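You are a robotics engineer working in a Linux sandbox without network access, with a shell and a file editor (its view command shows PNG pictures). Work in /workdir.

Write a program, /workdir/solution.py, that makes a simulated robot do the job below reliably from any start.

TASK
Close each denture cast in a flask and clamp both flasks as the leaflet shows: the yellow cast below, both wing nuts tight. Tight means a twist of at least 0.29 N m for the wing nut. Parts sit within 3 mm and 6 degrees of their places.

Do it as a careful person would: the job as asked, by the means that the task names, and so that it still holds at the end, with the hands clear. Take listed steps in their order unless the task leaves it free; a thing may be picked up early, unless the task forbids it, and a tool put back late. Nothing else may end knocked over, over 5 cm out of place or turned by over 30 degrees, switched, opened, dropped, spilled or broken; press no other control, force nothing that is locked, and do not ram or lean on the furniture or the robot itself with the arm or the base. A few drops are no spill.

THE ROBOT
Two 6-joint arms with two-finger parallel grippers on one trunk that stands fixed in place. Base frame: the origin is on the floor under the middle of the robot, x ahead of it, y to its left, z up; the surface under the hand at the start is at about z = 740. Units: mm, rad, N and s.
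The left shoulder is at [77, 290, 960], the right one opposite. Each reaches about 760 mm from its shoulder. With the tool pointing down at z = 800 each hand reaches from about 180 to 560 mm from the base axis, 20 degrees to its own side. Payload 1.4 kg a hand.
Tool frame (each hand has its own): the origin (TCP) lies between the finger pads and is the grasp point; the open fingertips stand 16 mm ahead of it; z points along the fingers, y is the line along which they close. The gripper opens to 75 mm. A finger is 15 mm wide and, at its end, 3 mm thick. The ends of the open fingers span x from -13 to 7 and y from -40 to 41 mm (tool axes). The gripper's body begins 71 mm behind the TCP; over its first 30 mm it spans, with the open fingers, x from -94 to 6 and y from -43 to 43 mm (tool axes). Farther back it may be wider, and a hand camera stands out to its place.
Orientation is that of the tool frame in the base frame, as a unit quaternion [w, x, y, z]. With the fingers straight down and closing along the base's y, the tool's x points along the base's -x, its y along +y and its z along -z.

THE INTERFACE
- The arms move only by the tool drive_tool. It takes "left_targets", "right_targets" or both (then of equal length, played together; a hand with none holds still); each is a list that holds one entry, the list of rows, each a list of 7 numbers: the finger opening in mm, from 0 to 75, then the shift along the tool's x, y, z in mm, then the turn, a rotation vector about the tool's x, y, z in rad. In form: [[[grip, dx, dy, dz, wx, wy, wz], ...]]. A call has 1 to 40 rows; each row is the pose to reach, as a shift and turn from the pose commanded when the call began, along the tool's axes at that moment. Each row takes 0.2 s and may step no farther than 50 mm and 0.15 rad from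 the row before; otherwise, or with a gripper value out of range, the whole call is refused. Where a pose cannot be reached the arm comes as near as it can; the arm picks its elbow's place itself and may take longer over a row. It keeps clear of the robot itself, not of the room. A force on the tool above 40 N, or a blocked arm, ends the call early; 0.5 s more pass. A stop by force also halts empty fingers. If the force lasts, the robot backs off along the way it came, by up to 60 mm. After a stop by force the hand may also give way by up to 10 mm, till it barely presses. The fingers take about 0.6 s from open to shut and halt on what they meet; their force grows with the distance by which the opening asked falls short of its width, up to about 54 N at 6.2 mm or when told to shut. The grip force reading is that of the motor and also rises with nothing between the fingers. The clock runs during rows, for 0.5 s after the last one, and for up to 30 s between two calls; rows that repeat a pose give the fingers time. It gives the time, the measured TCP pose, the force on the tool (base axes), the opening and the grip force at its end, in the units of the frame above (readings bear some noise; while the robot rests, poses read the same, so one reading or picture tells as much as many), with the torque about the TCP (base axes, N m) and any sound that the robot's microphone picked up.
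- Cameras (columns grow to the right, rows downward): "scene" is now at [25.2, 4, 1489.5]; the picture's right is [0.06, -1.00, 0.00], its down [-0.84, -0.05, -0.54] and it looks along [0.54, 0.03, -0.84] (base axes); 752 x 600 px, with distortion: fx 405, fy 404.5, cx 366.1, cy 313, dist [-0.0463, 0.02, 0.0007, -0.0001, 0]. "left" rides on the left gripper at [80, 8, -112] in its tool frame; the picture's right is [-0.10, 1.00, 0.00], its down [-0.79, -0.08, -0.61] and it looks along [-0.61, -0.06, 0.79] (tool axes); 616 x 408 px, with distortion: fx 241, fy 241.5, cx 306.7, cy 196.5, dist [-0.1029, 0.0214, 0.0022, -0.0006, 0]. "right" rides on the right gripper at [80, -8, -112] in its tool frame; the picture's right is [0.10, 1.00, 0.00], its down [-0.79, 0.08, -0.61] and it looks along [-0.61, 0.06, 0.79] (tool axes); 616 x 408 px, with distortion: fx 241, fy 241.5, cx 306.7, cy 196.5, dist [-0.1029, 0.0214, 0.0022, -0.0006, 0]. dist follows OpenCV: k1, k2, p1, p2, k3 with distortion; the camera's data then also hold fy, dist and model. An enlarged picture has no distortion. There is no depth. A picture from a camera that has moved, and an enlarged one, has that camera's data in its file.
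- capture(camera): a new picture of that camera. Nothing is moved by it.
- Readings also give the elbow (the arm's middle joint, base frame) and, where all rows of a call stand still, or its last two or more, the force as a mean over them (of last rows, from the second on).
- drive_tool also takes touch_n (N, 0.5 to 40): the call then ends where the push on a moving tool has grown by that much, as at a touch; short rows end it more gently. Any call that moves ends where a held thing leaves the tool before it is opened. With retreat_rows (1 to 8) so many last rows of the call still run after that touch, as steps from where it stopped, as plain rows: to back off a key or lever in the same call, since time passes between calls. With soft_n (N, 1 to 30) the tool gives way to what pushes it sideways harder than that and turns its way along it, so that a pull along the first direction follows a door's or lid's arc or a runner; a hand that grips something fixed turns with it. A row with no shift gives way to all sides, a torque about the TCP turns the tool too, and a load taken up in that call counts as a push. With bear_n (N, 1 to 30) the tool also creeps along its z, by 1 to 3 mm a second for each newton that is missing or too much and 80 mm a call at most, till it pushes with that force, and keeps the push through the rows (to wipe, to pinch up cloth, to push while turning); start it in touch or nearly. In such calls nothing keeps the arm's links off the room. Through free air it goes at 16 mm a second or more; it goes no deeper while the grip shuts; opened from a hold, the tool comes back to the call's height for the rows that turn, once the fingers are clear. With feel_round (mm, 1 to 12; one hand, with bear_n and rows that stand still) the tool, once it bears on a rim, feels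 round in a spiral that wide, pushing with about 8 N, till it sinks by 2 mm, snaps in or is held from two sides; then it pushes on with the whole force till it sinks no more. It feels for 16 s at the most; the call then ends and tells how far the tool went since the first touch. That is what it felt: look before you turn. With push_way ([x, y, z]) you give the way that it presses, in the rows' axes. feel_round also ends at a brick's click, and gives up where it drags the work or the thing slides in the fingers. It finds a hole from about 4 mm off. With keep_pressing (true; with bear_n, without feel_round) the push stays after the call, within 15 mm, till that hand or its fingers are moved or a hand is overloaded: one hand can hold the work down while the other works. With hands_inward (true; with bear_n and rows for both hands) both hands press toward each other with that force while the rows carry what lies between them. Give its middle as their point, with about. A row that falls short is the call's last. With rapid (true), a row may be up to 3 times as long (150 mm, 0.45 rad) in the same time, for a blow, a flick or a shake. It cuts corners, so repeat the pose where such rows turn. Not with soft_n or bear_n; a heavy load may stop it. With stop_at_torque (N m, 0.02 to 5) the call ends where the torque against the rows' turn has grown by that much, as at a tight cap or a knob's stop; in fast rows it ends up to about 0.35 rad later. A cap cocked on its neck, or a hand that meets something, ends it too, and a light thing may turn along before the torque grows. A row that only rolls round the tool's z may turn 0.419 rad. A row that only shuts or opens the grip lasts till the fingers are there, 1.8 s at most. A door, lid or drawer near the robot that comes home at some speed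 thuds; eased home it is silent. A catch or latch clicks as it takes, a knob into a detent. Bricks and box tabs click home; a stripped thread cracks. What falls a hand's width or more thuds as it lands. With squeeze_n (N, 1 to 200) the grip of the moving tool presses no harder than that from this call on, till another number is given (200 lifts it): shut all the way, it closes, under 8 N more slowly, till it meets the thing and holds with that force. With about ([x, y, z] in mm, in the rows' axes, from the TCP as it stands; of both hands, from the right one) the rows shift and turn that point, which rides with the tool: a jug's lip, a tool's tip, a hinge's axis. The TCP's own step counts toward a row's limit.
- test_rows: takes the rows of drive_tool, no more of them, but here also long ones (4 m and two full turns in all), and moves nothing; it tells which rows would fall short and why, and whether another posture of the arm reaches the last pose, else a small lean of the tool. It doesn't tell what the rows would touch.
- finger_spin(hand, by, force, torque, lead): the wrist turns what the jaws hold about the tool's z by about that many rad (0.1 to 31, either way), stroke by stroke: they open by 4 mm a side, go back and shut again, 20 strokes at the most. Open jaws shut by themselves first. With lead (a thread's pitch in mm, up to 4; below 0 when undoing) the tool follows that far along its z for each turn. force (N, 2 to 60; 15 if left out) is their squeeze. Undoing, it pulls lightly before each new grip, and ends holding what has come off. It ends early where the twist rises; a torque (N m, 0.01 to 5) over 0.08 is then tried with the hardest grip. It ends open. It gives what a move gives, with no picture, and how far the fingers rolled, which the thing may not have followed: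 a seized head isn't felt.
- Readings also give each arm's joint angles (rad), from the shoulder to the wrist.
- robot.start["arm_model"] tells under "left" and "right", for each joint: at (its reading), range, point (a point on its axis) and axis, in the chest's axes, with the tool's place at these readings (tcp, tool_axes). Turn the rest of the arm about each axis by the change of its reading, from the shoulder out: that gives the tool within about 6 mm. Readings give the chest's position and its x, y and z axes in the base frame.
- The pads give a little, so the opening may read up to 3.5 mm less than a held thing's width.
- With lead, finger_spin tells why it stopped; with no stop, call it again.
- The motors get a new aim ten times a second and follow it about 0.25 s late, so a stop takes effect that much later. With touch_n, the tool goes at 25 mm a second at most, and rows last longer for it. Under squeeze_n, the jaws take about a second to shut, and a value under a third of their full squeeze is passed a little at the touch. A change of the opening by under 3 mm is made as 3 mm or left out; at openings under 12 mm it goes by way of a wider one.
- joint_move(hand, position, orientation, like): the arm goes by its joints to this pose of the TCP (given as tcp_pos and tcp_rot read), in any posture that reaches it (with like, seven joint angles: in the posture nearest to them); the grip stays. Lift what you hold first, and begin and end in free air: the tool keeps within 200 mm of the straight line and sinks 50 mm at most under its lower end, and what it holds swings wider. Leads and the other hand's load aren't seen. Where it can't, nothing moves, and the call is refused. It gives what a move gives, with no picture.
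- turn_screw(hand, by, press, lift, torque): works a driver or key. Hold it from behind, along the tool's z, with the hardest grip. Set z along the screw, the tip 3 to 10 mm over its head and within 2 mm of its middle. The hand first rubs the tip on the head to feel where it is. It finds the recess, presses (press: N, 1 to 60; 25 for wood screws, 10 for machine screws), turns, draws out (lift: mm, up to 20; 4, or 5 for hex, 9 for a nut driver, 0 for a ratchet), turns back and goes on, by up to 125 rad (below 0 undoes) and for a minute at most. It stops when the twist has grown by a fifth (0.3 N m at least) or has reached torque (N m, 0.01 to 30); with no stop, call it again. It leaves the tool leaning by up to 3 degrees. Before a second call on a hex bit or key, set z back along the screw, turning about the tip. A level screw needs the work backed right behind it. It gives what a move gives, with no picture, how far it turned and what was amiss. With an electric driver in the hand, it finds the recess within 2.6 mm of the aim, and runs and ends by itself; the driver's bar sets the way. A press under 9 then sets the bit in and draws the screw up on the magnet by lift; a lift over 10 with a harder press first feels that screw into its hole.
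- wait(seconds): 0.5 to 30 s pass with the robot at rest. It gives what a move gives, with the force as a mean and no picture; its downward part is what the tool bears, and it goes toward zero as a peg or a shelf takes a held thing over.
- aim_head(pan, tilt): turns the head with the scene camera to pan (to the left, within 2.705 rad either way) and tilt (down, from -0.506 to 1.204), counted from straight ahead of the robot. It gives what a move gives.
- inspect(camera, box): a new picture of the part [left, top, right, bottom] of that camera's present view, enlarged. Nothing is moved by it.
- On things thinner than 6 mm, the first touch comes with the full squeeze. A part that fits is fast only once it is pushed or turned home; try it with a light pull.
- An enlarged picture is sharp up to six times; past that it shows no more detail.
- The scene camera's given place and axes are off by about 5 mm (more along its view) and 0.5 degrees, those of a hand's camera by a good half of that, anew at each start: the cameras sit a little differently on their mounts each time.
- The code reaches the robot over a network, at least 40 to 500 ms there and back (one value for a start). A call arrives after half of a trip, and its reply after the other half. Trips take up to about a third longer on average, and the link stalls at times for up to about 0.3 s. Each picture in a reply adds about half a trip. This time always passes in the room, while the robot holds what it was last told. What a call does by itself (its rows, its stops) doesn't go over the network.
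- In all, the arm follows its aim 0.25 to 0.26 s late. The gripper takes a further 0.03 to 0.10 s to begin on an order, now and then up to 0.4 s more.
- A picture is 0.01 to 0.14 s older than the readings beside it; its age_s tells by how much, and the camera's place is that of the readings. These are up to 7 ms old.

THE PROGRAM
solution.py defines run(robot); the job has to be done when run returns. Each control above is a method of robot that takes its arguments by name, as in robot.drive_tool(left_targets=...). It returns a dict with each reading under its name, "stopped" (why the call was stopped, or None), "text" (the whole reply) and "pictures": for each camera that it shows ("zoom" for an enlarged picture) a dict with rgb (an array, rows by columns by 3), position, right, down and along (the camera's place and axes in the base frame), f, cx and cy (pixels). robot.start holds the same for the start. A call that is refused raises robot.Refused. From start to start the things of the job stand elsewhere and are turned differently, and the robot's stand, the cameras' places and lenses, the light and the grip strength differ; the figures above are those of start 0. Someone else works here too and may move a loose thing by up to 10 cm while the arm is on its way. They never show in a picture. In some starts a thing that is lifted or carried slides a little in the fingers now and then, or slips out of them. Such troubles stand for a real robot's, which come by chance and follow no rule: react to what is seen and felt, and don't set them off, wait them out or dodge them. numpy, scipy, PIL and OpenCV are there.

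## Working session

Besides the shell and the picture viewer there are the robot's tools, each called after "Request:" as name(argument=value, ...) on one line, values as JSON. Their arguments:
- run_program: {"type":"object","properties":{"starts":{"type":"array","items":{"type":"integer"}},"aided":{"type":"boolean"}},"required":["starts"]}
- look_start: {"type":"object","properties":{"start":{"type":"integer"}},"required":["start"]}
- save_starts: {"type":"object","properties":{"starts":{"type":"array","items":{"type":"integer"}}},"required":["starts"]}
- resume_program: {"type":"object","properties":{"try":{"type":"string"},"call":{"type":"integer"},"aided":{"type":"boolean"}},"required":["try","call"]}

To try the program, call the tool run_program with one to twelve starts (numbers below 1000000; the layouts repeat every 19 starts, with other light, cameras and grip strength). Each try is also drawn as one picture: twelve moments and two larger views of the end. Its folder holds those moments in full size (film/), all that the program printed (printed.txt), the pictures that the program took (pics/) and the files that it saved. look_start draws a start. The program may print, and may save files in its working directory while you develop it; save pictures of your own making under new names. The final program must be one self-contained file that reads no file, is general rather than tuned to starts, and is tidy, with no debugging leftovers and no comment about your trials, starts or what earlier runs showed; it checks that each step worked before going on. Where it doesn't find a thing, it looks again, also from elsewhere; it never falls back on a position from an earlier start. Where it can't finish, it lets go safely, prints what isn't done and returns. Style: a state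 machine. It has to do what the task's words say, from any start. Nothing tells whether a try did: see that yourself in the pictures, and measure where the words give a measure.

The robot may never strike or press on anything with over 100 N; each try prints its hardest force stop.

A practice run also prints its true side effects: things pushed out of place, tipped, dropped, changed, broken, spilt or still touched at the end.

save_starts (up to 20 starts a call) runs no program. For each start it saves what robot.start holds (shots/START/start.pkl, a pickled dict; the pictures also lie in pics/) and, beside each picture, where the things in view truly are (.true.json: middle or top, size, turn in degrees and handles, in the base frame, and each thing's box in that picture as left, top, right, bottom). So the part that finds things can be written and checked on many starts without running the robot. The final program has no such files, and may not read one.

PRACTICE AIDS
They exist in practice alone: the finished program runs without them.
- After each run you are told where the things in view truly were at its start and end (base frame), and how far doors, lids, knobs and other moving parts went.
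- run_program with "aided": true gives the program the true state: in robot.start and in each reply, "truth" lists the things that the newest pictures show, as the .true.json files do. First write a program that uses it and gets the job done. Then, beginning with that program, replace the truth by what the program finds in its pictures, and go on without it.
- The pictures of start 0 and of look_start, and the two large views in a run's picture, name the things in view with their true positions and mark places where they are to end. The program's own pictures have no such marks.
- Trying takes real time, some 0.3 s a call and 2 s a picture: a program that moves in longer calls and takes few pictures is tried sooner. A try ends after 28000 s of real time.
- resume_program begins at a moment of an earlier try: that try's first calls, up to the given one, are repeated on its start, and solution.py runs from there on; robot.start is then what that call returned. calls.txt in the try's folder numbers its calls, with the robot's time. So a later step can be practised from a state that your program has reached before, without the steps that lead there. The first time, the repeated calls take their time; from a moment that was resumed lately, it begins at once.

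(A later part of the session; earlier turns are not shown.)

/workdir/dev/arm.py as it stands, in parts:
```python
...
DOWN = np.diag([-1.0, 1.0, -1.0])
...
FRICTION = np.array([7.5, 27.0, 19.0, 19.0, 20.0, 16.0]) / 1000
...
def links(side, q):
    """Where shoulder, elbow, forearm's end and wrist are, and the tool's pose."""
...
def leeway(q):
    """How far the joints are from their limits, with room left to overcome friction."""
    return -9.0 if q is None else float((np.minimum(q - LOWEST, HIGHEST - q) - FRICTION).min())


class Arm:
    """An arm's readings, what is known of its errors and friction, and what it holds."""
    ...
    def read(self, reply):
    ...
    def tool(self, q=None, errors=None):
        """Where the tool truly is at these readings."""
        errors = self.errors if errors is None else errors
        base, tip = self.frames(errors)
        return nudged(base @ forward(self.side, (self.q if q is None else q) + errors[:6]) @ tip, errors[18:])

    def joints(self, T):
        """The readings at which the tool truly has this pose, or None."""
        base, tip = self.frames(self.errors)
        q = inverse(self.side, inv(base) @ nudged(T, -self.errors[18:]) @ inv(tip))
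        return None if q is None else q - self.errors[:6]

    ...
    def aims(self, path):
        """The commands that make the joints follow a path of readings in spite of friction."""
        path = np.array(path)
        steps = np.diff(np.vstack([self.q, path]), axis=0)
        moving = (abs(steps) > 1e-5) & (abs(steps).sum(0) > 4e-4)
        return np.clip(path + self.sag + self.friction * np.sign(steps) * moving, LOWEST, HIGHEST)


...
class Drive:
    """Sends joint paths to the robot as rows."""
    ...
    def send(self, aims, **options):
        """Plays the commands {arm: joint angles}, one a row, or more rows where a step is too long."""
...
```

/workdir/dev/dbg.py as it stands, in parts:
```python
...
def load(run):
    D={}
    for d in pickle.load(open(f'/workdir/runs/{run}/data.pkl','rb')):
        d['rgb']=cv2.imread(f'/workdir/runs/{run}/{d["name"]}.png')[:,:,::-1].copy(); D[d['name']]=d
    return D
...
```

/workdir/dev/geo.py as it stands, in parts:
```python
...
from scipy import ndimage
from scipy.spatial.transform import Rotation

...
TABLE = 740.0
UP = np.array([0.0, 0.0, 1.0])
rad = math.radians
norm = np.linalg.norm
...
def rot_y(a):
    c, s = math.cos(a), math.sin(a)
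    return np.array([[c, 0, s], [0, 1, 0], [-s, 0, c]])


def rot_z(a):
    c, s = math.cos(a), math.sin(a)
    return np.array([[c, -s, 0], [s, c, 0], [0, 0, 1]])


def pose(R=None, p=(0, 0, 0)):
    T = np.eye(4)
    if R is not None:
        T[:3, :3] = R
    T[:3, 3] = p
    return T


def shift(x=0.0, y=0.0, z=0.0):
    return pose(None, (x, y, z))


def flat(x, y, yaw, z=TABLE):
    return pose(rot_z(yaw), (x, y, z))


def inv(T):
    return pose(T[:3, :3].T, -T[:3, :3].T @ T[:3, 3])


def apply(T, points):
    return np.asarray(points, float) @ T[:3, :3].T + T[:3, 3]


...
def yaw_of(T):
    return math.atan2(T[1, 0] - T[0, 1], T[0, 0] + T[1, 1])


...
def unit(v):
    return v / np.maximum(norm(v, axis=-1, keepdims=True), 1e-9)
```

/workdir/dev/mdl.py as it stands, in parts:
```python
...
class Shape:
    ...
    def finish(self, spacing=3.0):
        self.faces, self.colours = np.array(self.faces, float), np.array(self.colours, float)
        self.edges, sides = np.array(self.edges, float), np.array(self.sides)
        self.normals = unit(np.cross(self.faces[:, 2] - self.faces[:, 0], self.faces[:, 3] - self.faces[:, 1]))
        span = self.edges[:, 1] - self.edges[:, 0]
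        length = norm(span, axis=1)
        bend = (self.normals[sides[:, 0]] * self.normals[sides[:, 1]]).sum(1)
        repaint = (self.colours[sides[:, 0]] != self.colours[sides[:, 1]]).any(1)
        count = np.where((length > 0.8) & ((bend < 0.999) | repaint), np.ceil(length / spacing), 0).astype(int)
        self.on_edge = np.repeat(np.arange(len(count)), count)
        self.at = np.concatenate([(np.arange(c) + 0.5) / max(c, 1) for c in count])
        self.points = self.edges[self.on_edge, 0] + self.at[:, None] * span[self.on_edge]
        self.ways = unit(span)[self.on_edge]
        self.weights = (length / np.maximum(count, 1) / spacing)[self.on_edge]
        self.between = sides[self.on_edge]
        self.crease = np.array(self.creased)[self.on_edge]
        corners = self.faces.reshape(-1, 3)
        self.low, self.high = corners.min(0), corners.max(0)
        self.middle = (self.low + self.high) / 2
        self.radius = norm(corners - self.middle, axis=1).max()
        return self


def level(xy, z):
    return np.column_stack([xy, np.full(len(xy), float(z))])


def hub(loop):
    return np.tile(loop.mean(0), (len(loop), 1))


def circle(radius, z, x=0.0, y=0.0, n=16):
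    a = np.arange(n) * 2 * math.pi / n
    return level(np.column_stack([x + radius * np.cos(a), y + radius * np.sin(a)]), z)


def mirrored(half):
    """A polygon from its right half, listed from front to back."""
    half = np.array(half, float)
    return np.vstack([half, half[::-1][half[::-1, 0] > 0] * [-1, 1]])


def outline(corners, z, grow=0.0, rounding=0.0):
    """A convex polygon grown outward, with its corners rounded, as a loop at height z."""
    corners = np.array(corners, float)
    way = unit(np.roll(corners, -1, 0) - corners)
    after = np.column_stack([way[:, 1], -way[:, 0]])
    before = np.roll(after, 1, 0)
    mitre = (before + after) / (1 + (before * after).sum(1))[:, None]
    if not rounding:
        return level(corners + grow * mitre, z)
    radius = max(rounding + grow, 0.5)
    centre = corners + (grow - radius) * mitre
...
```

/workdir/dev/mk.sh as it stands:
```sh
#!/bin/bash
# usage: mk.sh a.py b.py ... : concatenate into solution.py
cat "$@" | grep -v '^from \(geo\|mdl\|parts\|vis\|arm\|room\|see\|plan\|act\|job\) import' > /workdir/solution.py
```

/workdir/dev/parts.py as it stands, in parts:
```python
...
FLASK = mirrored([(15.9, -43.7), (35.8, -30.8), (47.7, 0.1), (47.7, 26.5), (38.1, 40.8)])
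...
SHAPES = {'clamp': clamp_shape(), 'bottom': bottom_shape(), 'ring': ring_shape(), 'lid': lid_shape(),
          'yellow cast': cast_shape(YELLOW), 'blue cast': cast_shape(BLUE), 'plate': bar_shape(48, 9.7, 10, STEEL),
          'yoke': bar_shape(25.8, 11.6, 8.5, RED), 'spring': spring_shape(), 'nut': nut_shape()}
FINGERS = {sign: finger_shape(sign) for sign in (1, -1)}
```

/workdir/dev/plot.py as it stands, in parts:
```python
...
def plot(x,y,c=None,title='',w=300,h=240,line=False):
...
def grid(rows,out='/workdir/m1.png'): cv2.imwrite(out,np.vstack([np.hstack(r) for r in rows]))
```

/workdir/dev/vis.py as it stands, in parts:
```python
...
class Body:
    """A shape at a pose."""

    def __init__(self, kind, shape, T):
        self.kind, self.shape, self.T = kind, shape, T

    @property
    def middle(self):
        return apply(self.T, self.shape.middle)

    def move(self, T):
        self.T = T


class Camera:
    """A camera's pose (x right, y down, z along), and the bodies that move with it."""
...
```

View /workdir/m1.png

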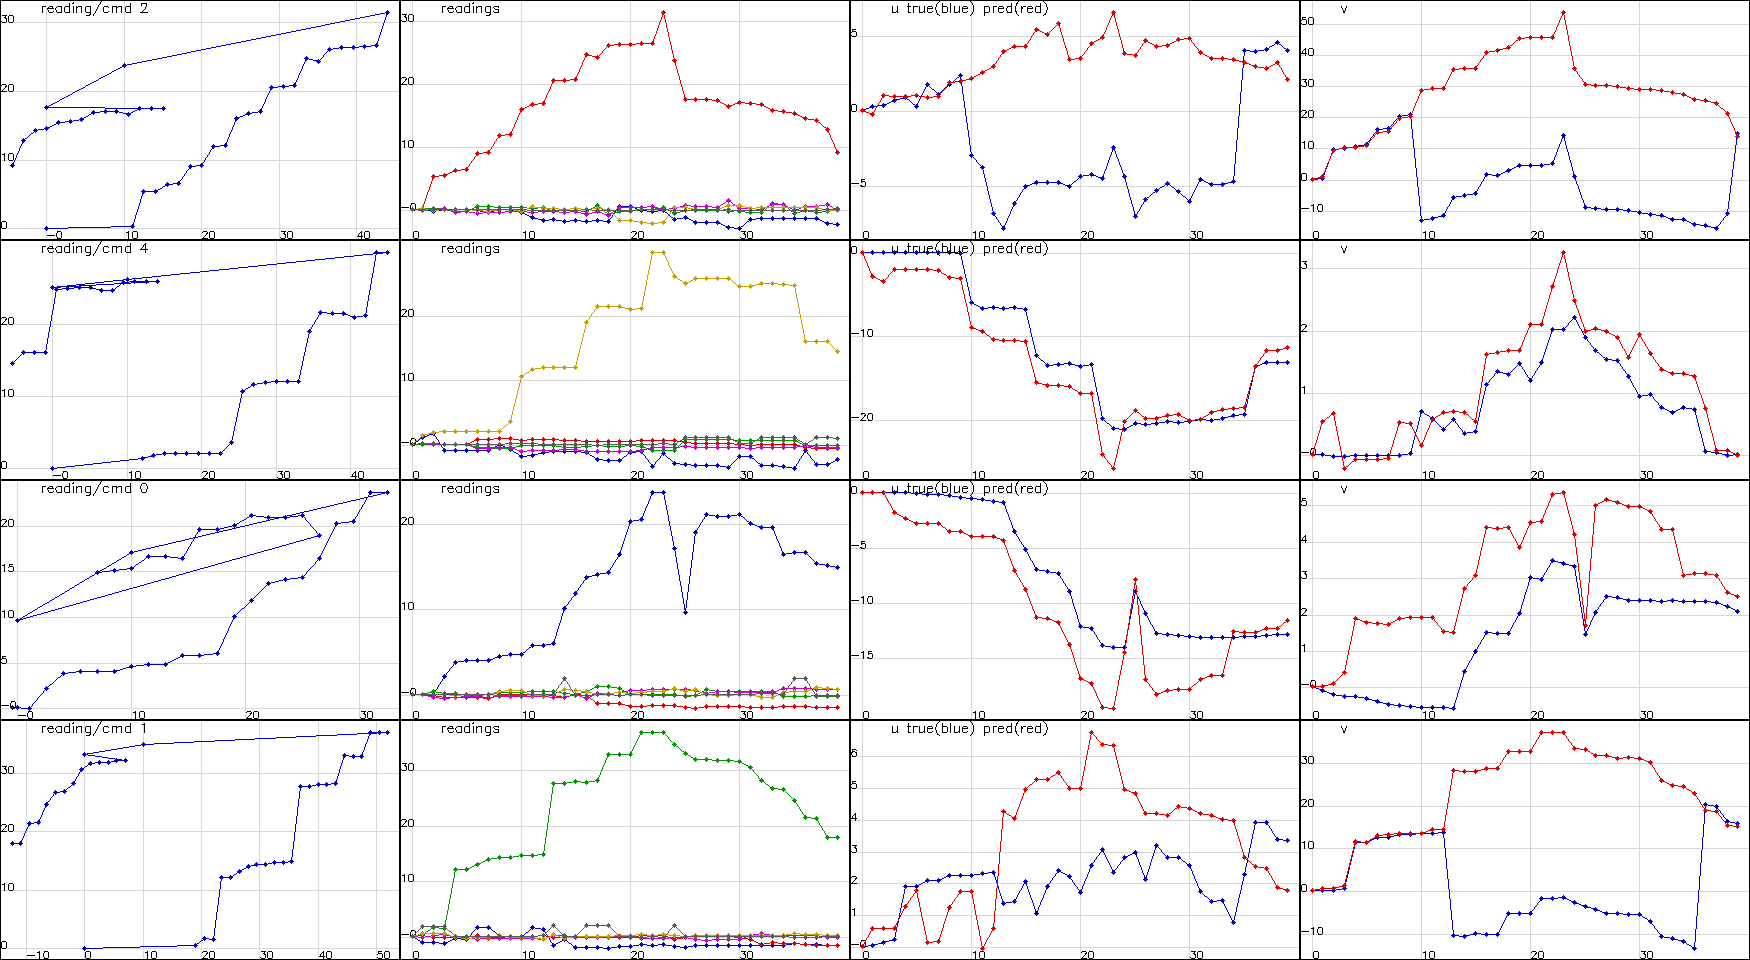

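```bash
cd /workdir/dev; cat > e7.py <<'E'
from arm import *
import pickle
def tl(p,yaw=0,pitch=0,roll=0): return pose(rot_z(rad(yaw))@rot_y(-rad(pitch))@rot_z(rad(roll))@DOWN,p)
def run(robot):
    d=Drive(robot);log=[];rng=np.random.default_rng(int(robot.start['left_tcp_pos'][0]*10))
    PRE=np.array([5,0,0,8,8,7])/1000
    def go(arm,q):
        n=2+int(abs(q-arm.q).max()/.08);s=np.linspace(0,1,n+1)[1:];s=s*s*(3-2*s)
        d.send({arm:list(arm.aims(arm.q+np.outer(s,q-arm.q)))+[q+PRE]})
    for arm in d.arms: go(arm,np.array([1.1*arm.side,0,1.65,1.45,0,0]))
    for z,roll in((880,60),(950,-20)):
        Q={a:a.joints(tl([380,330*a.side,z],0,8,roll)) for a in d.arms}
        for a in d.arms: go(a,Q[a])
        for k in range(110):
            hold=k%2;A={};rec=[]
            for a in d.arms:
                s=np.sign(Q[a]-a.q+rng.normal(size=6)*.015)*(rng.random(6)<.6)
                amp=s*(FRICTION+rng.uniform(-.002,.016 if hold else .024,6));rest=a.q+PRE+s*np.maximum(abs(amp)-FRICTION-.002,0)*(1 if hold else .6)
                aim=np.where(s!=0,a.q+amp,rest);A[a]=[aim]*(1+hold)+[rest];rec.append([a.name,hold,a.q.copy(),amp])
            d.send(A)
            for a,r in zip(d.arms,rec): log.append(r+[a.q.copy()])
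    pickle.dump(log,open('log.pkl','wb'))
E
./mk.sh geo.py mdl.py parts.py vis.py arm.py e7.py
cat > t10.py <<'E'
from plot import *
import pickle,sys
rows=[]
for hold in(1,0):
  for s in(1,8):
    L=[l for l in pickle.load(open('../runs/012_start%d/log.pkl'%s,'rb')) if l[1]==hold]
    A=np.array([l[3] for l in L])*1000;M=np.array([l[4]-l[2] for l in L])*1000;c=[(l[0]=='left')+2*(i>=len(L)/2) for i,l in enumerate(L)]
    rows.append([plot(A[:,j],M[:,j],c,'hold %d J%d'%(hold,j+1),w=320,h=270) for j in range(6)])
grid(rows)
E
```

```text
(no output)
```

Request:
run_program(starts=[1,8], aided=true)

```text
start 1: the program ran to its end; ended at 271 s after 229 calls; force stops 0; side effects: none; picture: runs/012_start1/film.png
truly, at the start (base frame, mm): flask clamp middle [468.0, 33.0, 838.0], turned -97.0 degrees; flask bottom middle [387.0, 243.0, 753.0], turned 5.0 degrees; yellow denture cast middle [320.0, -372.0, 753.0], turned 60.0 degrees; flask ring middle [348.0, 399.0, 756.0], turned 8.0 degrees; flask lid middle [295.0, -189.0, 745.0], turned -33.0 degrees; flask bottom middle [627.0, 468.0, 753.0], turned 67.0 degrees; blue denture cast middle [477.0, -353.0, 753.0], turned 115.0 degrees; flask ring middle [513.0, 285.0, 756.0], turned 12.0 degrees; flask lid middle [479.0, -137.0, 745.0], turned 79.0 degrees; pressure plate middle [310.0, 9.0, 745.0], turned -90.0 degrees; red yoke middle [598.0, -134.0, 746.0], turned -82.0 degrees; green spring middle [578.0, 165.0, 755.0], turned 145.0 degrees; green spring middle [599.0, 106.0, 755.0], turned -172.0 degrees; wing nut middle [498.0, 181.0, 751.0], turned -112.0 degrees; wing nut middle [468.0, 414.0, 751.0], turned 41.0 degrees
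truly, at the end (base frame, mm): flask clamp middle [468.0, 33.0, 838.0], turned -97.0 degrees; flask bottom middle [387.0, 243.0, 753.0], turned 5.0 degrees; yellow denture cast middle [320.0, -372.0, 753.0], turned 60.0 degrees; flask ring middle [348.0, 399.0, 756.0], turned 8.0 degrees; flask lid middle [295.0, -189.0, 745.0], turned -33.0 degrees; flask bottom middle [627.0, 468.0, 753.0], turned 67.0 degrees; blue denture cast middle [477.0, -353.0, 753.0], turned 115.0 degrees; flask ring middle [513.0, 285.0, 756.0], turned 12.0 degrees; flask lid middle [479.0, -137.0, 745.0], turned 79.0 degrees; pressure plate middle [310.0, 9.0, 745.0], turned -90.0 degrees; red yoke middle [598.0, -134.0, 746.0], turned -82.0 degrees; green spring middle [578.0, 165.0, 755.0], turned 145.0 degrees; green spring middle [599.0, 106.0, 755.0], turned -172.0 degrees; wing nut middle [498.0, 181.0, 751.0], turned -112.0 degrees; wing nut middle [468.0, 414.0, 751.0], turned 41.0 degrees

start 8: the program ran to its end; ended at 265 s after 229 calls; force stops 0; side effects: none; picture: runs/012_start8/film.png
truly, at the start (base frame, mm): flask clamp middle [503.0, -32.0, 838.0], turned -93.0 degrees; flask bottom middle [399.0, 130.0, 753.0], turned -90.0 degrees; yellow denture cast middle [382.0, -403.0, 753.0], turned 140.0 degrees; flask ring middle [405.0, 345.0, 756.0], turned 77.0 degrees; flask lid middle [394.0, -248.0, 745.0], turned -170.0 degrees; flask bottom middle [517.0, 145.0, 753.0], turned 178.0 degrees; blue denture cast middle [596.0, -384.0, 753.0], turned -14.0 degrees; flask ring middle [569.0, 266.0, 756.0], turned 97.0 degrees; flask lid middle [519.0, -254.0, 745.0], turned 85.0 degrees; pressure plate middle [365.0, -75.0, 745.0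], turned -99.0 degrees; red yoke middle [630.0, -233.0, 746.0], turned -105.0 degrees; green spring middle [624.0, -22.0, 755.0], turned 103.0 degrees; green spring middle [330.0, 54.0, 755.0], turned 91.0 degrees; wing nut middle [453.0, 247.0, 751.0], turned 8.0 degrees; wing nut middle [667.0, 310.0, 751.0], turned 73.0 degrees
truly, at the end (base frame, mm): flask clamp middle [503.0, -32.0, 838.0], turned -93.0 degrees; flask bottom middle [399.0, 130.0, 753.0], turned -90.0 degrees; yellow denture cast middle [382.0, -403.0, 753.0], turned 140.0 degrees; flask ring middle [405.0, 345.0, 756.0], turned 77.0 degrees; flask lid middle [394.0, -248.0, 745.0], turned -170.0 degrees; flask bottom middle [517.0, 145.0, 753.0], turned 178.0 degrees; blue denture cast middle [596.0, -384.0, 753.0], turned -14.0 degrees; flask ring middle [569.0, 266.0, 756.0], turned 97.0 degrees; flask lid middle [519.0, -254.0, 745.0], turned 85.0 degrees; pressure plate middle [365.0, -75.0, 745.0], turned -99.0 degrees; red yoke middle [630.0, -233.0, 746.0], turned -105.0 degrees; green spring middle [624.0, -22.0, 755.0], turned 103.0 degrees; green spring middle [330.0, 54.0, 755.0], turned 91.0 degrees; wing nut middle [453.0, 247.0, 751.0], turned 8.0 degrees; wing nut middle [667.0, 310.0, 751.0], turned 73.0 degrees
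```

```bash
cd /workdir/dev; python3 t10.py
```

```text
(no output)
```

View /workdir/m1.png

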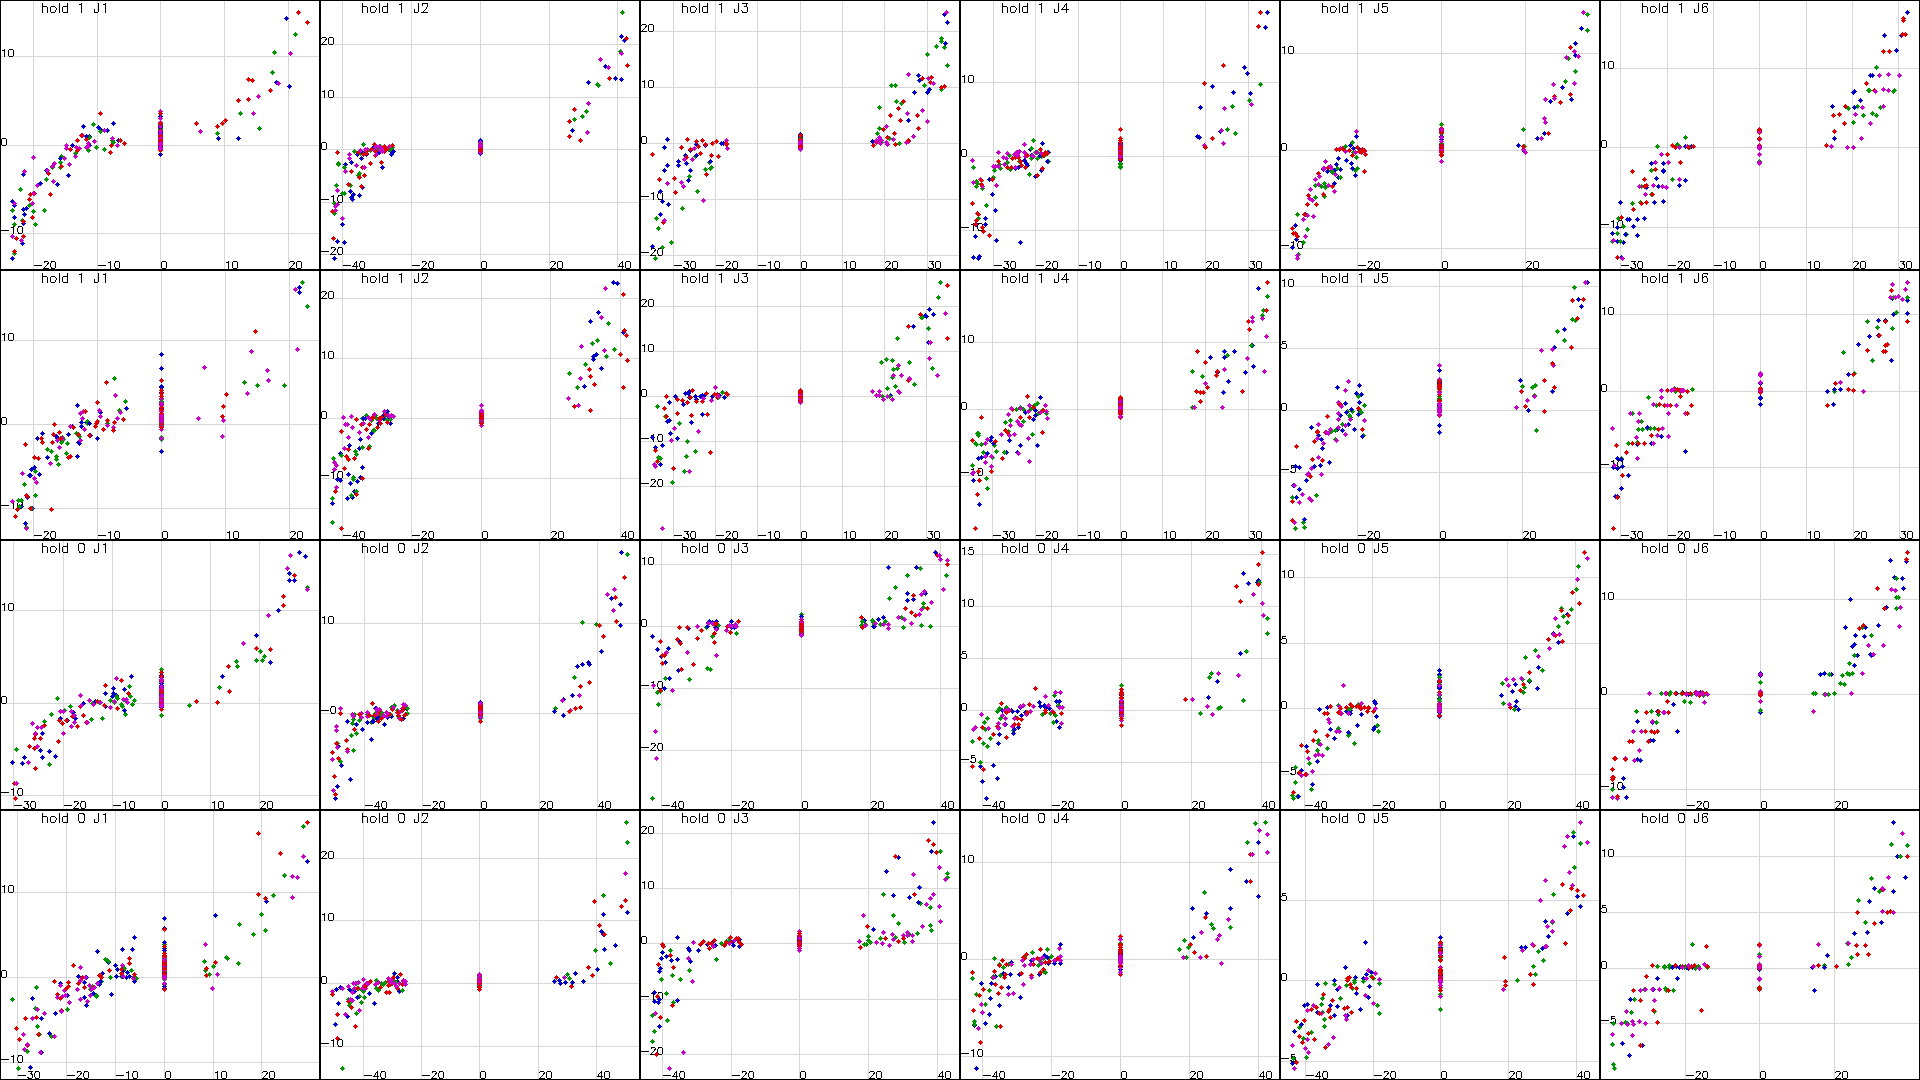

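```bash
cd /workdir/dev; sed -i 's/^from scipy.spatial.transform import Rotation/from scipy.spatial import ConvexHull, cKDTree\nfrom scipy.spatial.transform import Rotation/' geo.py
python3 - <<'E'
s=open('mdl.py').read()
s=s.replace('''        self.radius = norm(corners - self.middle, axis=1).max()
        return self
''','''        self.radius = norm(corners - self.middle, axis=1).max()
        self.hull = Hull(corners)
        self.cloud = thinned(np.vstack([spread_over(face) for face in self.faces]), 4)
        return self


class Hull:
    """The convex hull of some points."""

    def __init__(self, points):
        points = np.array(points, float)
        hull = ConvexHull(points)
        self.corners = points[hull.vertices]
        normals = np.unique(hull.equations[:, :3].round(2), axis=0)
        self.normals = np.vstack([unit(normals[::1 + len(normals) // 40]), np.eye(3), -np.eye(3)])
        self.offsets = (self.corners @ self.normals.T).max(0)

    def distance(self, points, most=60.0):
        """A lower bound of the distance to the nearest of the points; below 0 if that lies inside."""
        near = points[((points < self.offsets[-6:-3] + most) & (points > -self.offsets[-3:] - most)).all(1)]
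        return float((near @ self.normals.T - self.offsets).max(1).min(initial=most))


def spread_over(face):
    a, b, c, d = face
    u = np.linspace(0, 1, 2 + int(max(norm(b - a), norm(c - d)) / 2.5))[:, None, None]
    v = np.linspace(0, 1, 2 + int(max(norm(d - a), norm(c - b)) / 2.5))[:, None]
    return ((1 - v) * (a + u * (b - a)) + v * (d + u * (c - d))).reshape(-1, 3)


def thinned(points, cell):
    return points[np.unique(np.floor(points / cell) @ (1e6, 1e3, 1), return_index=True)[1]]
''')
open('mdl.py','w').write(s)
s=open('vis.py').read()
s=s.replace('''        return apply(self.T, self.shape.middle)

''','''        return apply(self.T, self.shape.middle)

    @property
    def cloud(self):
        return apply(self.T, self.shape.cloud)

''',1)
s=s.replace('''    def __init__(self, kind, shape, T):
        self.kind, self.shape, self.T = kind, shape, T
''','''    def __init__(self, kind, T, shape=None):
        self.kind, self.T, self.shape = kind, T, shape or SHAPES[kind]
''')
open('vis.py','w').write(s)
E
cat > room.py <<'E'
from arm import *
# ---------------------------------------------------------------- room to move


def block(x0, x1, y0, y1, z0, z1):
    return [(x, y, z) for x in (x0, x1) for y in (y0, y1) for z in (z0, z1)]


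FINGER_CORNERS = FINGERS[1].faces.reshape(-1, 3)
FINGER_TIP = Hull(FINGER_CORNERS[FINGER_CORNERS[:, 2] > -15])
FINGER_ROOT = Hull(np.vstack([FINGER_CORNERS[FINGER_CORNERS[:, 2] < -14], block(-90, 6, 0, 24, -71, -62)]))
HOUSING = [Hull(block(-94, 6, -43, 43, -101, -64)),
           Hull(np.vstack([circle(32, z, -44, n=8) for z in (-100, -200)] + [block(-95, -73, -25, 25, -115, -100)]))]
CAMERAS = {side: [Hull(apply(pose(rot_y(-0.66), (80, 8 * side, -112)), block(-14, 14, -14, 14, -20, 6))),
                  Hull(block(-20, -10, -6, 6, -132, -118) + block(75, 85, 8 * side - 6, 8 * side + 6, -132, -118))]
           for side in (1, -1)}
LINK_RADIUS = 48.0


def hand_points(arm, T, opening):
    """Corners of the hand, to stand for it as an obstacle."""
    finger = FINGERS[1].cloud[::3] + (0, opening / 2, 0)
    rest = [hull.corners for hull in HOUSING + CAMERAS[arm.side]]
    middles = [(corners[:, None] + corners).reshape(-1, 3) / 2 for corners in rest]
    return apply(T, np.vstack([finger, finger * (1, -1, 1)] + middles))


def finger_room(T, opening, cloud):
    """The distance from the fingertips to the nearest of the points."""
    local = apply(inv(T), cloud)
    local[:, 1] = abs(local[:, 1]) - opening / 2
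    return FINGER_TIP.distance(local)


def hand_room(side, T, opening, cloud):
    """The distance from the hand above its fingertips to the points and to the table."""
    local = apply(inv(T), cloud)
    local = local[norm(local - (-20, 0, -100), axis=1) < 190]
    hulls = HOUSING + CAMERAS[side]
    room = min(hull.distance(local) for hull in hulls)
    corners = np.vstack([hull.corners for hull in hulls] + [block(-90, 6, -opening / 2 - 24, opening / 2 + 24, -71, -62)])
    local[:, 1] = abs(local[:, 1]) - opening / 2
    return min(room, FINGER_ROOT.distance(local) + 3, apply(T, corners)[:, 2].min() - TABLE)


def link_room(side, q, cloud):
    """The distance from the forearm and the wrist to the points."""
    (_, elbow, forearm, wrist), _ = links(side, q)
    outward = rot_z(q[0]) @ rot_y(q[1] + q[2] + q[3] - math.pi)[:, 0]
    cloud = cloud[cloud[:, 2] > min(forearm[2], wrist[2], wrist[2] + 45 * outward[2]) - LINK_RADIUS - 40]
    room = 60.0
    for a, b in ((elbow, forearm), (forearm, wrist), (wrist, wrist + 45 * outward)):
        along = np.clip((cloud - a) @ (b - a) / ((b - a) @ (b - a)), 0, 1)
        room = min(room, norm(cloud - a - along[:, None] * (b - a), axis=1).min(initial=999) - LINK_RADIUS)
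    return room


def travel_room(arm, q, cloud):
    """The distance from the arm, and from what it holds, to the points and to the table."""
    T = arm.tool(q)
    cloud = cloud[(cloud[:, 2] > TABLE + 60) | (norm(cloud - T[:3, 3], axis=1) < 220)]
    tips = apply(T, block(-6, 6, -arm.grip / 2 - 3, arm.grip / 2 + 3, 15, 16))
    opening = max(arm.grip, arm.opening)
    room = min(finger_room(T, opening, cloud), hand_room(arm.side, T, opening, cloud),
               link_room(arm.side, q, cloud), tips[:, 2].min() - TABLE)
    if arm.held:
        carried, hull = T @ arm.hold, arm.held.shape.hull
        room = min(room, hull.distance(apply(inv(carried), cloud)), apply(carried, hull.corners)[:, 2].min() - TABLE)
    return room


# ---------------------------------------------------------------- grasps


class Grasp:
    """A tool pose in a part's frame, with the part's width there and the opening to come and go with."""

    def __init__(self, spot, heading, pitch, width, play, cost=0.0, fit_to_place=True):
        R = rot_z(heading) @ rot_y(-pitch) @ DOWN
        lowest = (FINGER_TIP.corners * (1, 0, 1) @ R[2]).min()
        self.T = pose(R, (*(spot[:2] - 10 * R[:2, 2]), spot[2] - lowest))
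        self.width, self.opening = width, min(width + 2 * play, 75.0)
        self.pitch, self.cost = pitch, cost + 2.5 * abs(pitch)
        self.fit_to_place = fit_to_place and abs(pitch) < rad(25)


def pinches(kind):
    """Where a part can be pinched: fingertip spot, closing direction, width, play, cost, fitness for placing."""
    across, along = math.pi / 2, 0.0
    if kind in ('ring', 'bottom'):
        wall, z = (3.9, 17.0) if kind == 'ring' else (7.1, 14.5)
        for a, b in zip(FLASK, np.roll(FLASK, -1, 0)):
            length, way = norm(b - a), unit(b - a)
            inward = np.array([-way[1], way[0]])
            for offset in [] if length < 20 else [0] if length < 60 else [0, -10, 10, -20, 20]:
                spot = (a + b) / 2 + offset * way + wall / 2 * inward
                yield (*spot, z), math.atan2(inward[1], inward[0]), wall, 8, 0.4 * (length < 30) + abs(offset) / 50, True
    elif kind == 'lid':
        yield (0, 0, 2), along, 14, 7.5, 0, True
        for sign in (1, -1):
            yield (38.4 * sign, 7, 2), along, 18.7, 8, 1, False
            yield (18 * sign, 28.4, 2), across, 24.8, 8, 1, False
    elif kind in ('plate', 'yoke'):
        for x in (0, -12, 12, -25, 25, -45, 45):
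            yield (x, 0, 1.5), across, 48 if kind == 'plate' else 26, 10, abs(x) / 25, abs(x) < 20
    elif kind.endswith('cast'):
        yield (0, -7.5, 11.5), across, 45.2, 7, 0, True
        yield (0, 16, 11.5), along, 63, 6, 0.3, True
    elif kind == 'spring':
        for heading in np.arange(12) * math.pi / 12:
            yield (0, 0, 11), heading, 20.6, 10, 0, True
            yield (0, 0, 18), heading, 20.6, 10, 0.5, False
    elif kind == 'nut':
        yield (0, 0, 2), across, 20, 10, 0, True
        yield (0, 0, 13), along, 47.4, 9, 1, False
        for sign in (1, -1):
            yield (17 * sign, 0, 11), across, 4, 10, 0.7, False


def grasps_of(kind):
    found = []
    for spot, closing, width, play, cost, fit in pinches(kind):
        for heading in (closing - math.pi / 2, closing + math.pi / 2):
            for pitch in np.radians([0, -10, 10, -20, 20, -30, 30, -38, 38, 44, 50, 55]):
                grasp = Grasp(np.array(spot, float), heading, pitch, width, play, cost, fit and (kind != 'nut' or not pitch))
                cloud = SHAPES[kind].cloud
                sides = cloud[cloud[:, 2] > spot[2] - 0.5]
                if finger_room(grasp.T, grasp.opening, sides) > 1 and hand_room(1, shift(z=TABLE) @ grasp.T, grasp.opening,
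                                                                                cloud + TABLE * UP) > 3:
                    found.append(grasp)
    return sorted(found, key=lambda grasp: grasp.cost)


GRASPS = {kind: grasps_of(kind) for kind in SHAPES if kind != 'clamp'}


E
cat > lay.py <<'E'
from room import *
import pickle,json
K={'flask clamp':'clamp','flask bottom':'bottom','flask ring':'ring','flask lid':'lid','pressure plate':'plate','red yoke':'yoke','green spring':'spring','wing nut':'nut','yellow denture cast':'yellow cast','blue denture cast':'blue cast'}
def body(t):
    k=K[t['name']];return Body(k,flat(*t['centre'][:2],rad(t['yaw']))@shift(*-SHAPES[k].middle[:2]))
def layout(s):
    seen={}
    for c in('scene','left','right'):
        for t in json.load(open(f'/workdir/shots/{s}/pics/000_{c}.true.json'))['things']:
            if t['name'] in K: seen[tuple(t['centre'])]=body(t)
    return list(seen.values())
def start(s): return pickle.load(open(f'/workdir/shots/{s}/start.pkl','rb'))
E
cat > t11.py <<'E'
import time;t=time.time()
from lay import *
print(time.time()-t,{k:(len(v),sum(g.fit_to_place for g in v),len(SHAPES[k].cloud)) for k,v in GRASPS.items()})
for s in range(19):
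    B=layout(s);arms=[Arm(n,start(s)) for n in('left','right')];out=[]
    for b in B:
        if b.kind=='clamp': continue
        cloud=np.vstack([o.cloud for o in B if o is not b and o.kind!='clamp']);best=[]
        for a in arms:
            for g in GRASPS[b.kind]:
                T=b.T@g.T;l=min(leeway(a.joints(shift(z=z)@T)) for z in(0,50))
                if l>0.03:
                    r=min(finger_room(T,g.opening,cloud)+3,hand_room(a.side,T,g.opening,cloud))
                    if r>6: best.append((g.cost,round(math.degrees(g.pitch)),round(l,2),round(r),g.width))
        if len(best)<4: out.append((b.kind,b.T[:2,3].round().tolist(),round(math.degrees(yaw_of(b.T))),[x[1:] for x in sorted(best)]))
    print(s,len(B),out)
E
python3 t11.py
```

```text
0.977243185043335 {'bottom': (246, np.int64(115), 1470), 'ring': (219, np.int64(102), 1168), 'lid': (51, np.int64(7), 904), 'yellow cast': (44, np.int64(20), 914), 'blue cast': (44, np.int64(20), 914), 'plate': (152, np.int64(30), 1190), 'yoke': (152, np.int64(30), 760), 'spring': (576, np.int64(120), 224), 'nut': (94, np.int64(2), 188)}
0 14 []
1 15 [('yoke', [598.0, -134.0], -82, [])]
2 15 []
3 15 []
4 15 []
5 15 [('yoke', [616.0, -483.0], -126, [])]
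6 15 [('nut', [699.0, 365.0], 7, [(38, 0.15, 9, 20), (38, 0.39, 18, 4)])]
7 15 [('yoke', [627.0, -312.0], 100, []), ('nut', [736.0, 247.0], 52, [(55, 0.1, 10, 47.4)]), ('nut', [710.0, 88.0], 92, [])]
8 15 [('yoke', [630.0, -233.0], -105, [(-38, 0.05, 9, 26)])]
9 15 []
10 15 [('yoke', [691.0, -375.0], -74, [])]
11 15 [('yoke', [632.0, -344.0], 67, [])]
12 15 []
13 15 [('nut', [756.0, 293.0], 5, [])]
14 15 [('yoke', [617.0, -531.0], -136, []), ('nut', [723.0, 183.0], 87, [])]
15 15 [('yoke', [607.0, -584.0], -104, [])]
16 15 []
17 15 []
18 15 [('yoke', [568.0, -430.0], 76, [(-10, 0.04, 49, 26)])]
```

```bash
cd /workdir/dev; cat > e8.py <<'E'
from arm import *
import pickle
def run(robot):
    d=Drive(robot)
    s=np.linspace(0,1,19)[1:];s=s*s*(3-2*s)
    d.send({a:list(a.aims(a.q+np.outer(s,np.array([1.15*a.side,-.1,1.75,1.2,0,0])-a.q))) for a in d.arms})
    r=robot.capture(camera='scene');out=[r['pictures']['scene']]
    for u in(40,270,500):
        out.append(robot.inspect(camera='scene',box=[u,190,u+250,470])['pictures']['zoom'])
    for a in d.arms: out.append(robot.inspect(camera=a.name,box=[205,125,410,260])['pictures']['zoom'])
    pickle.dump((out,r['truth'],[a.q for a in d.arms],robot.start),open('log.pkl','wb'))
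E
./mk.sh geo.py mdl.py parts.py vis.py arm.py e8.py
```

```text
(no output)
```

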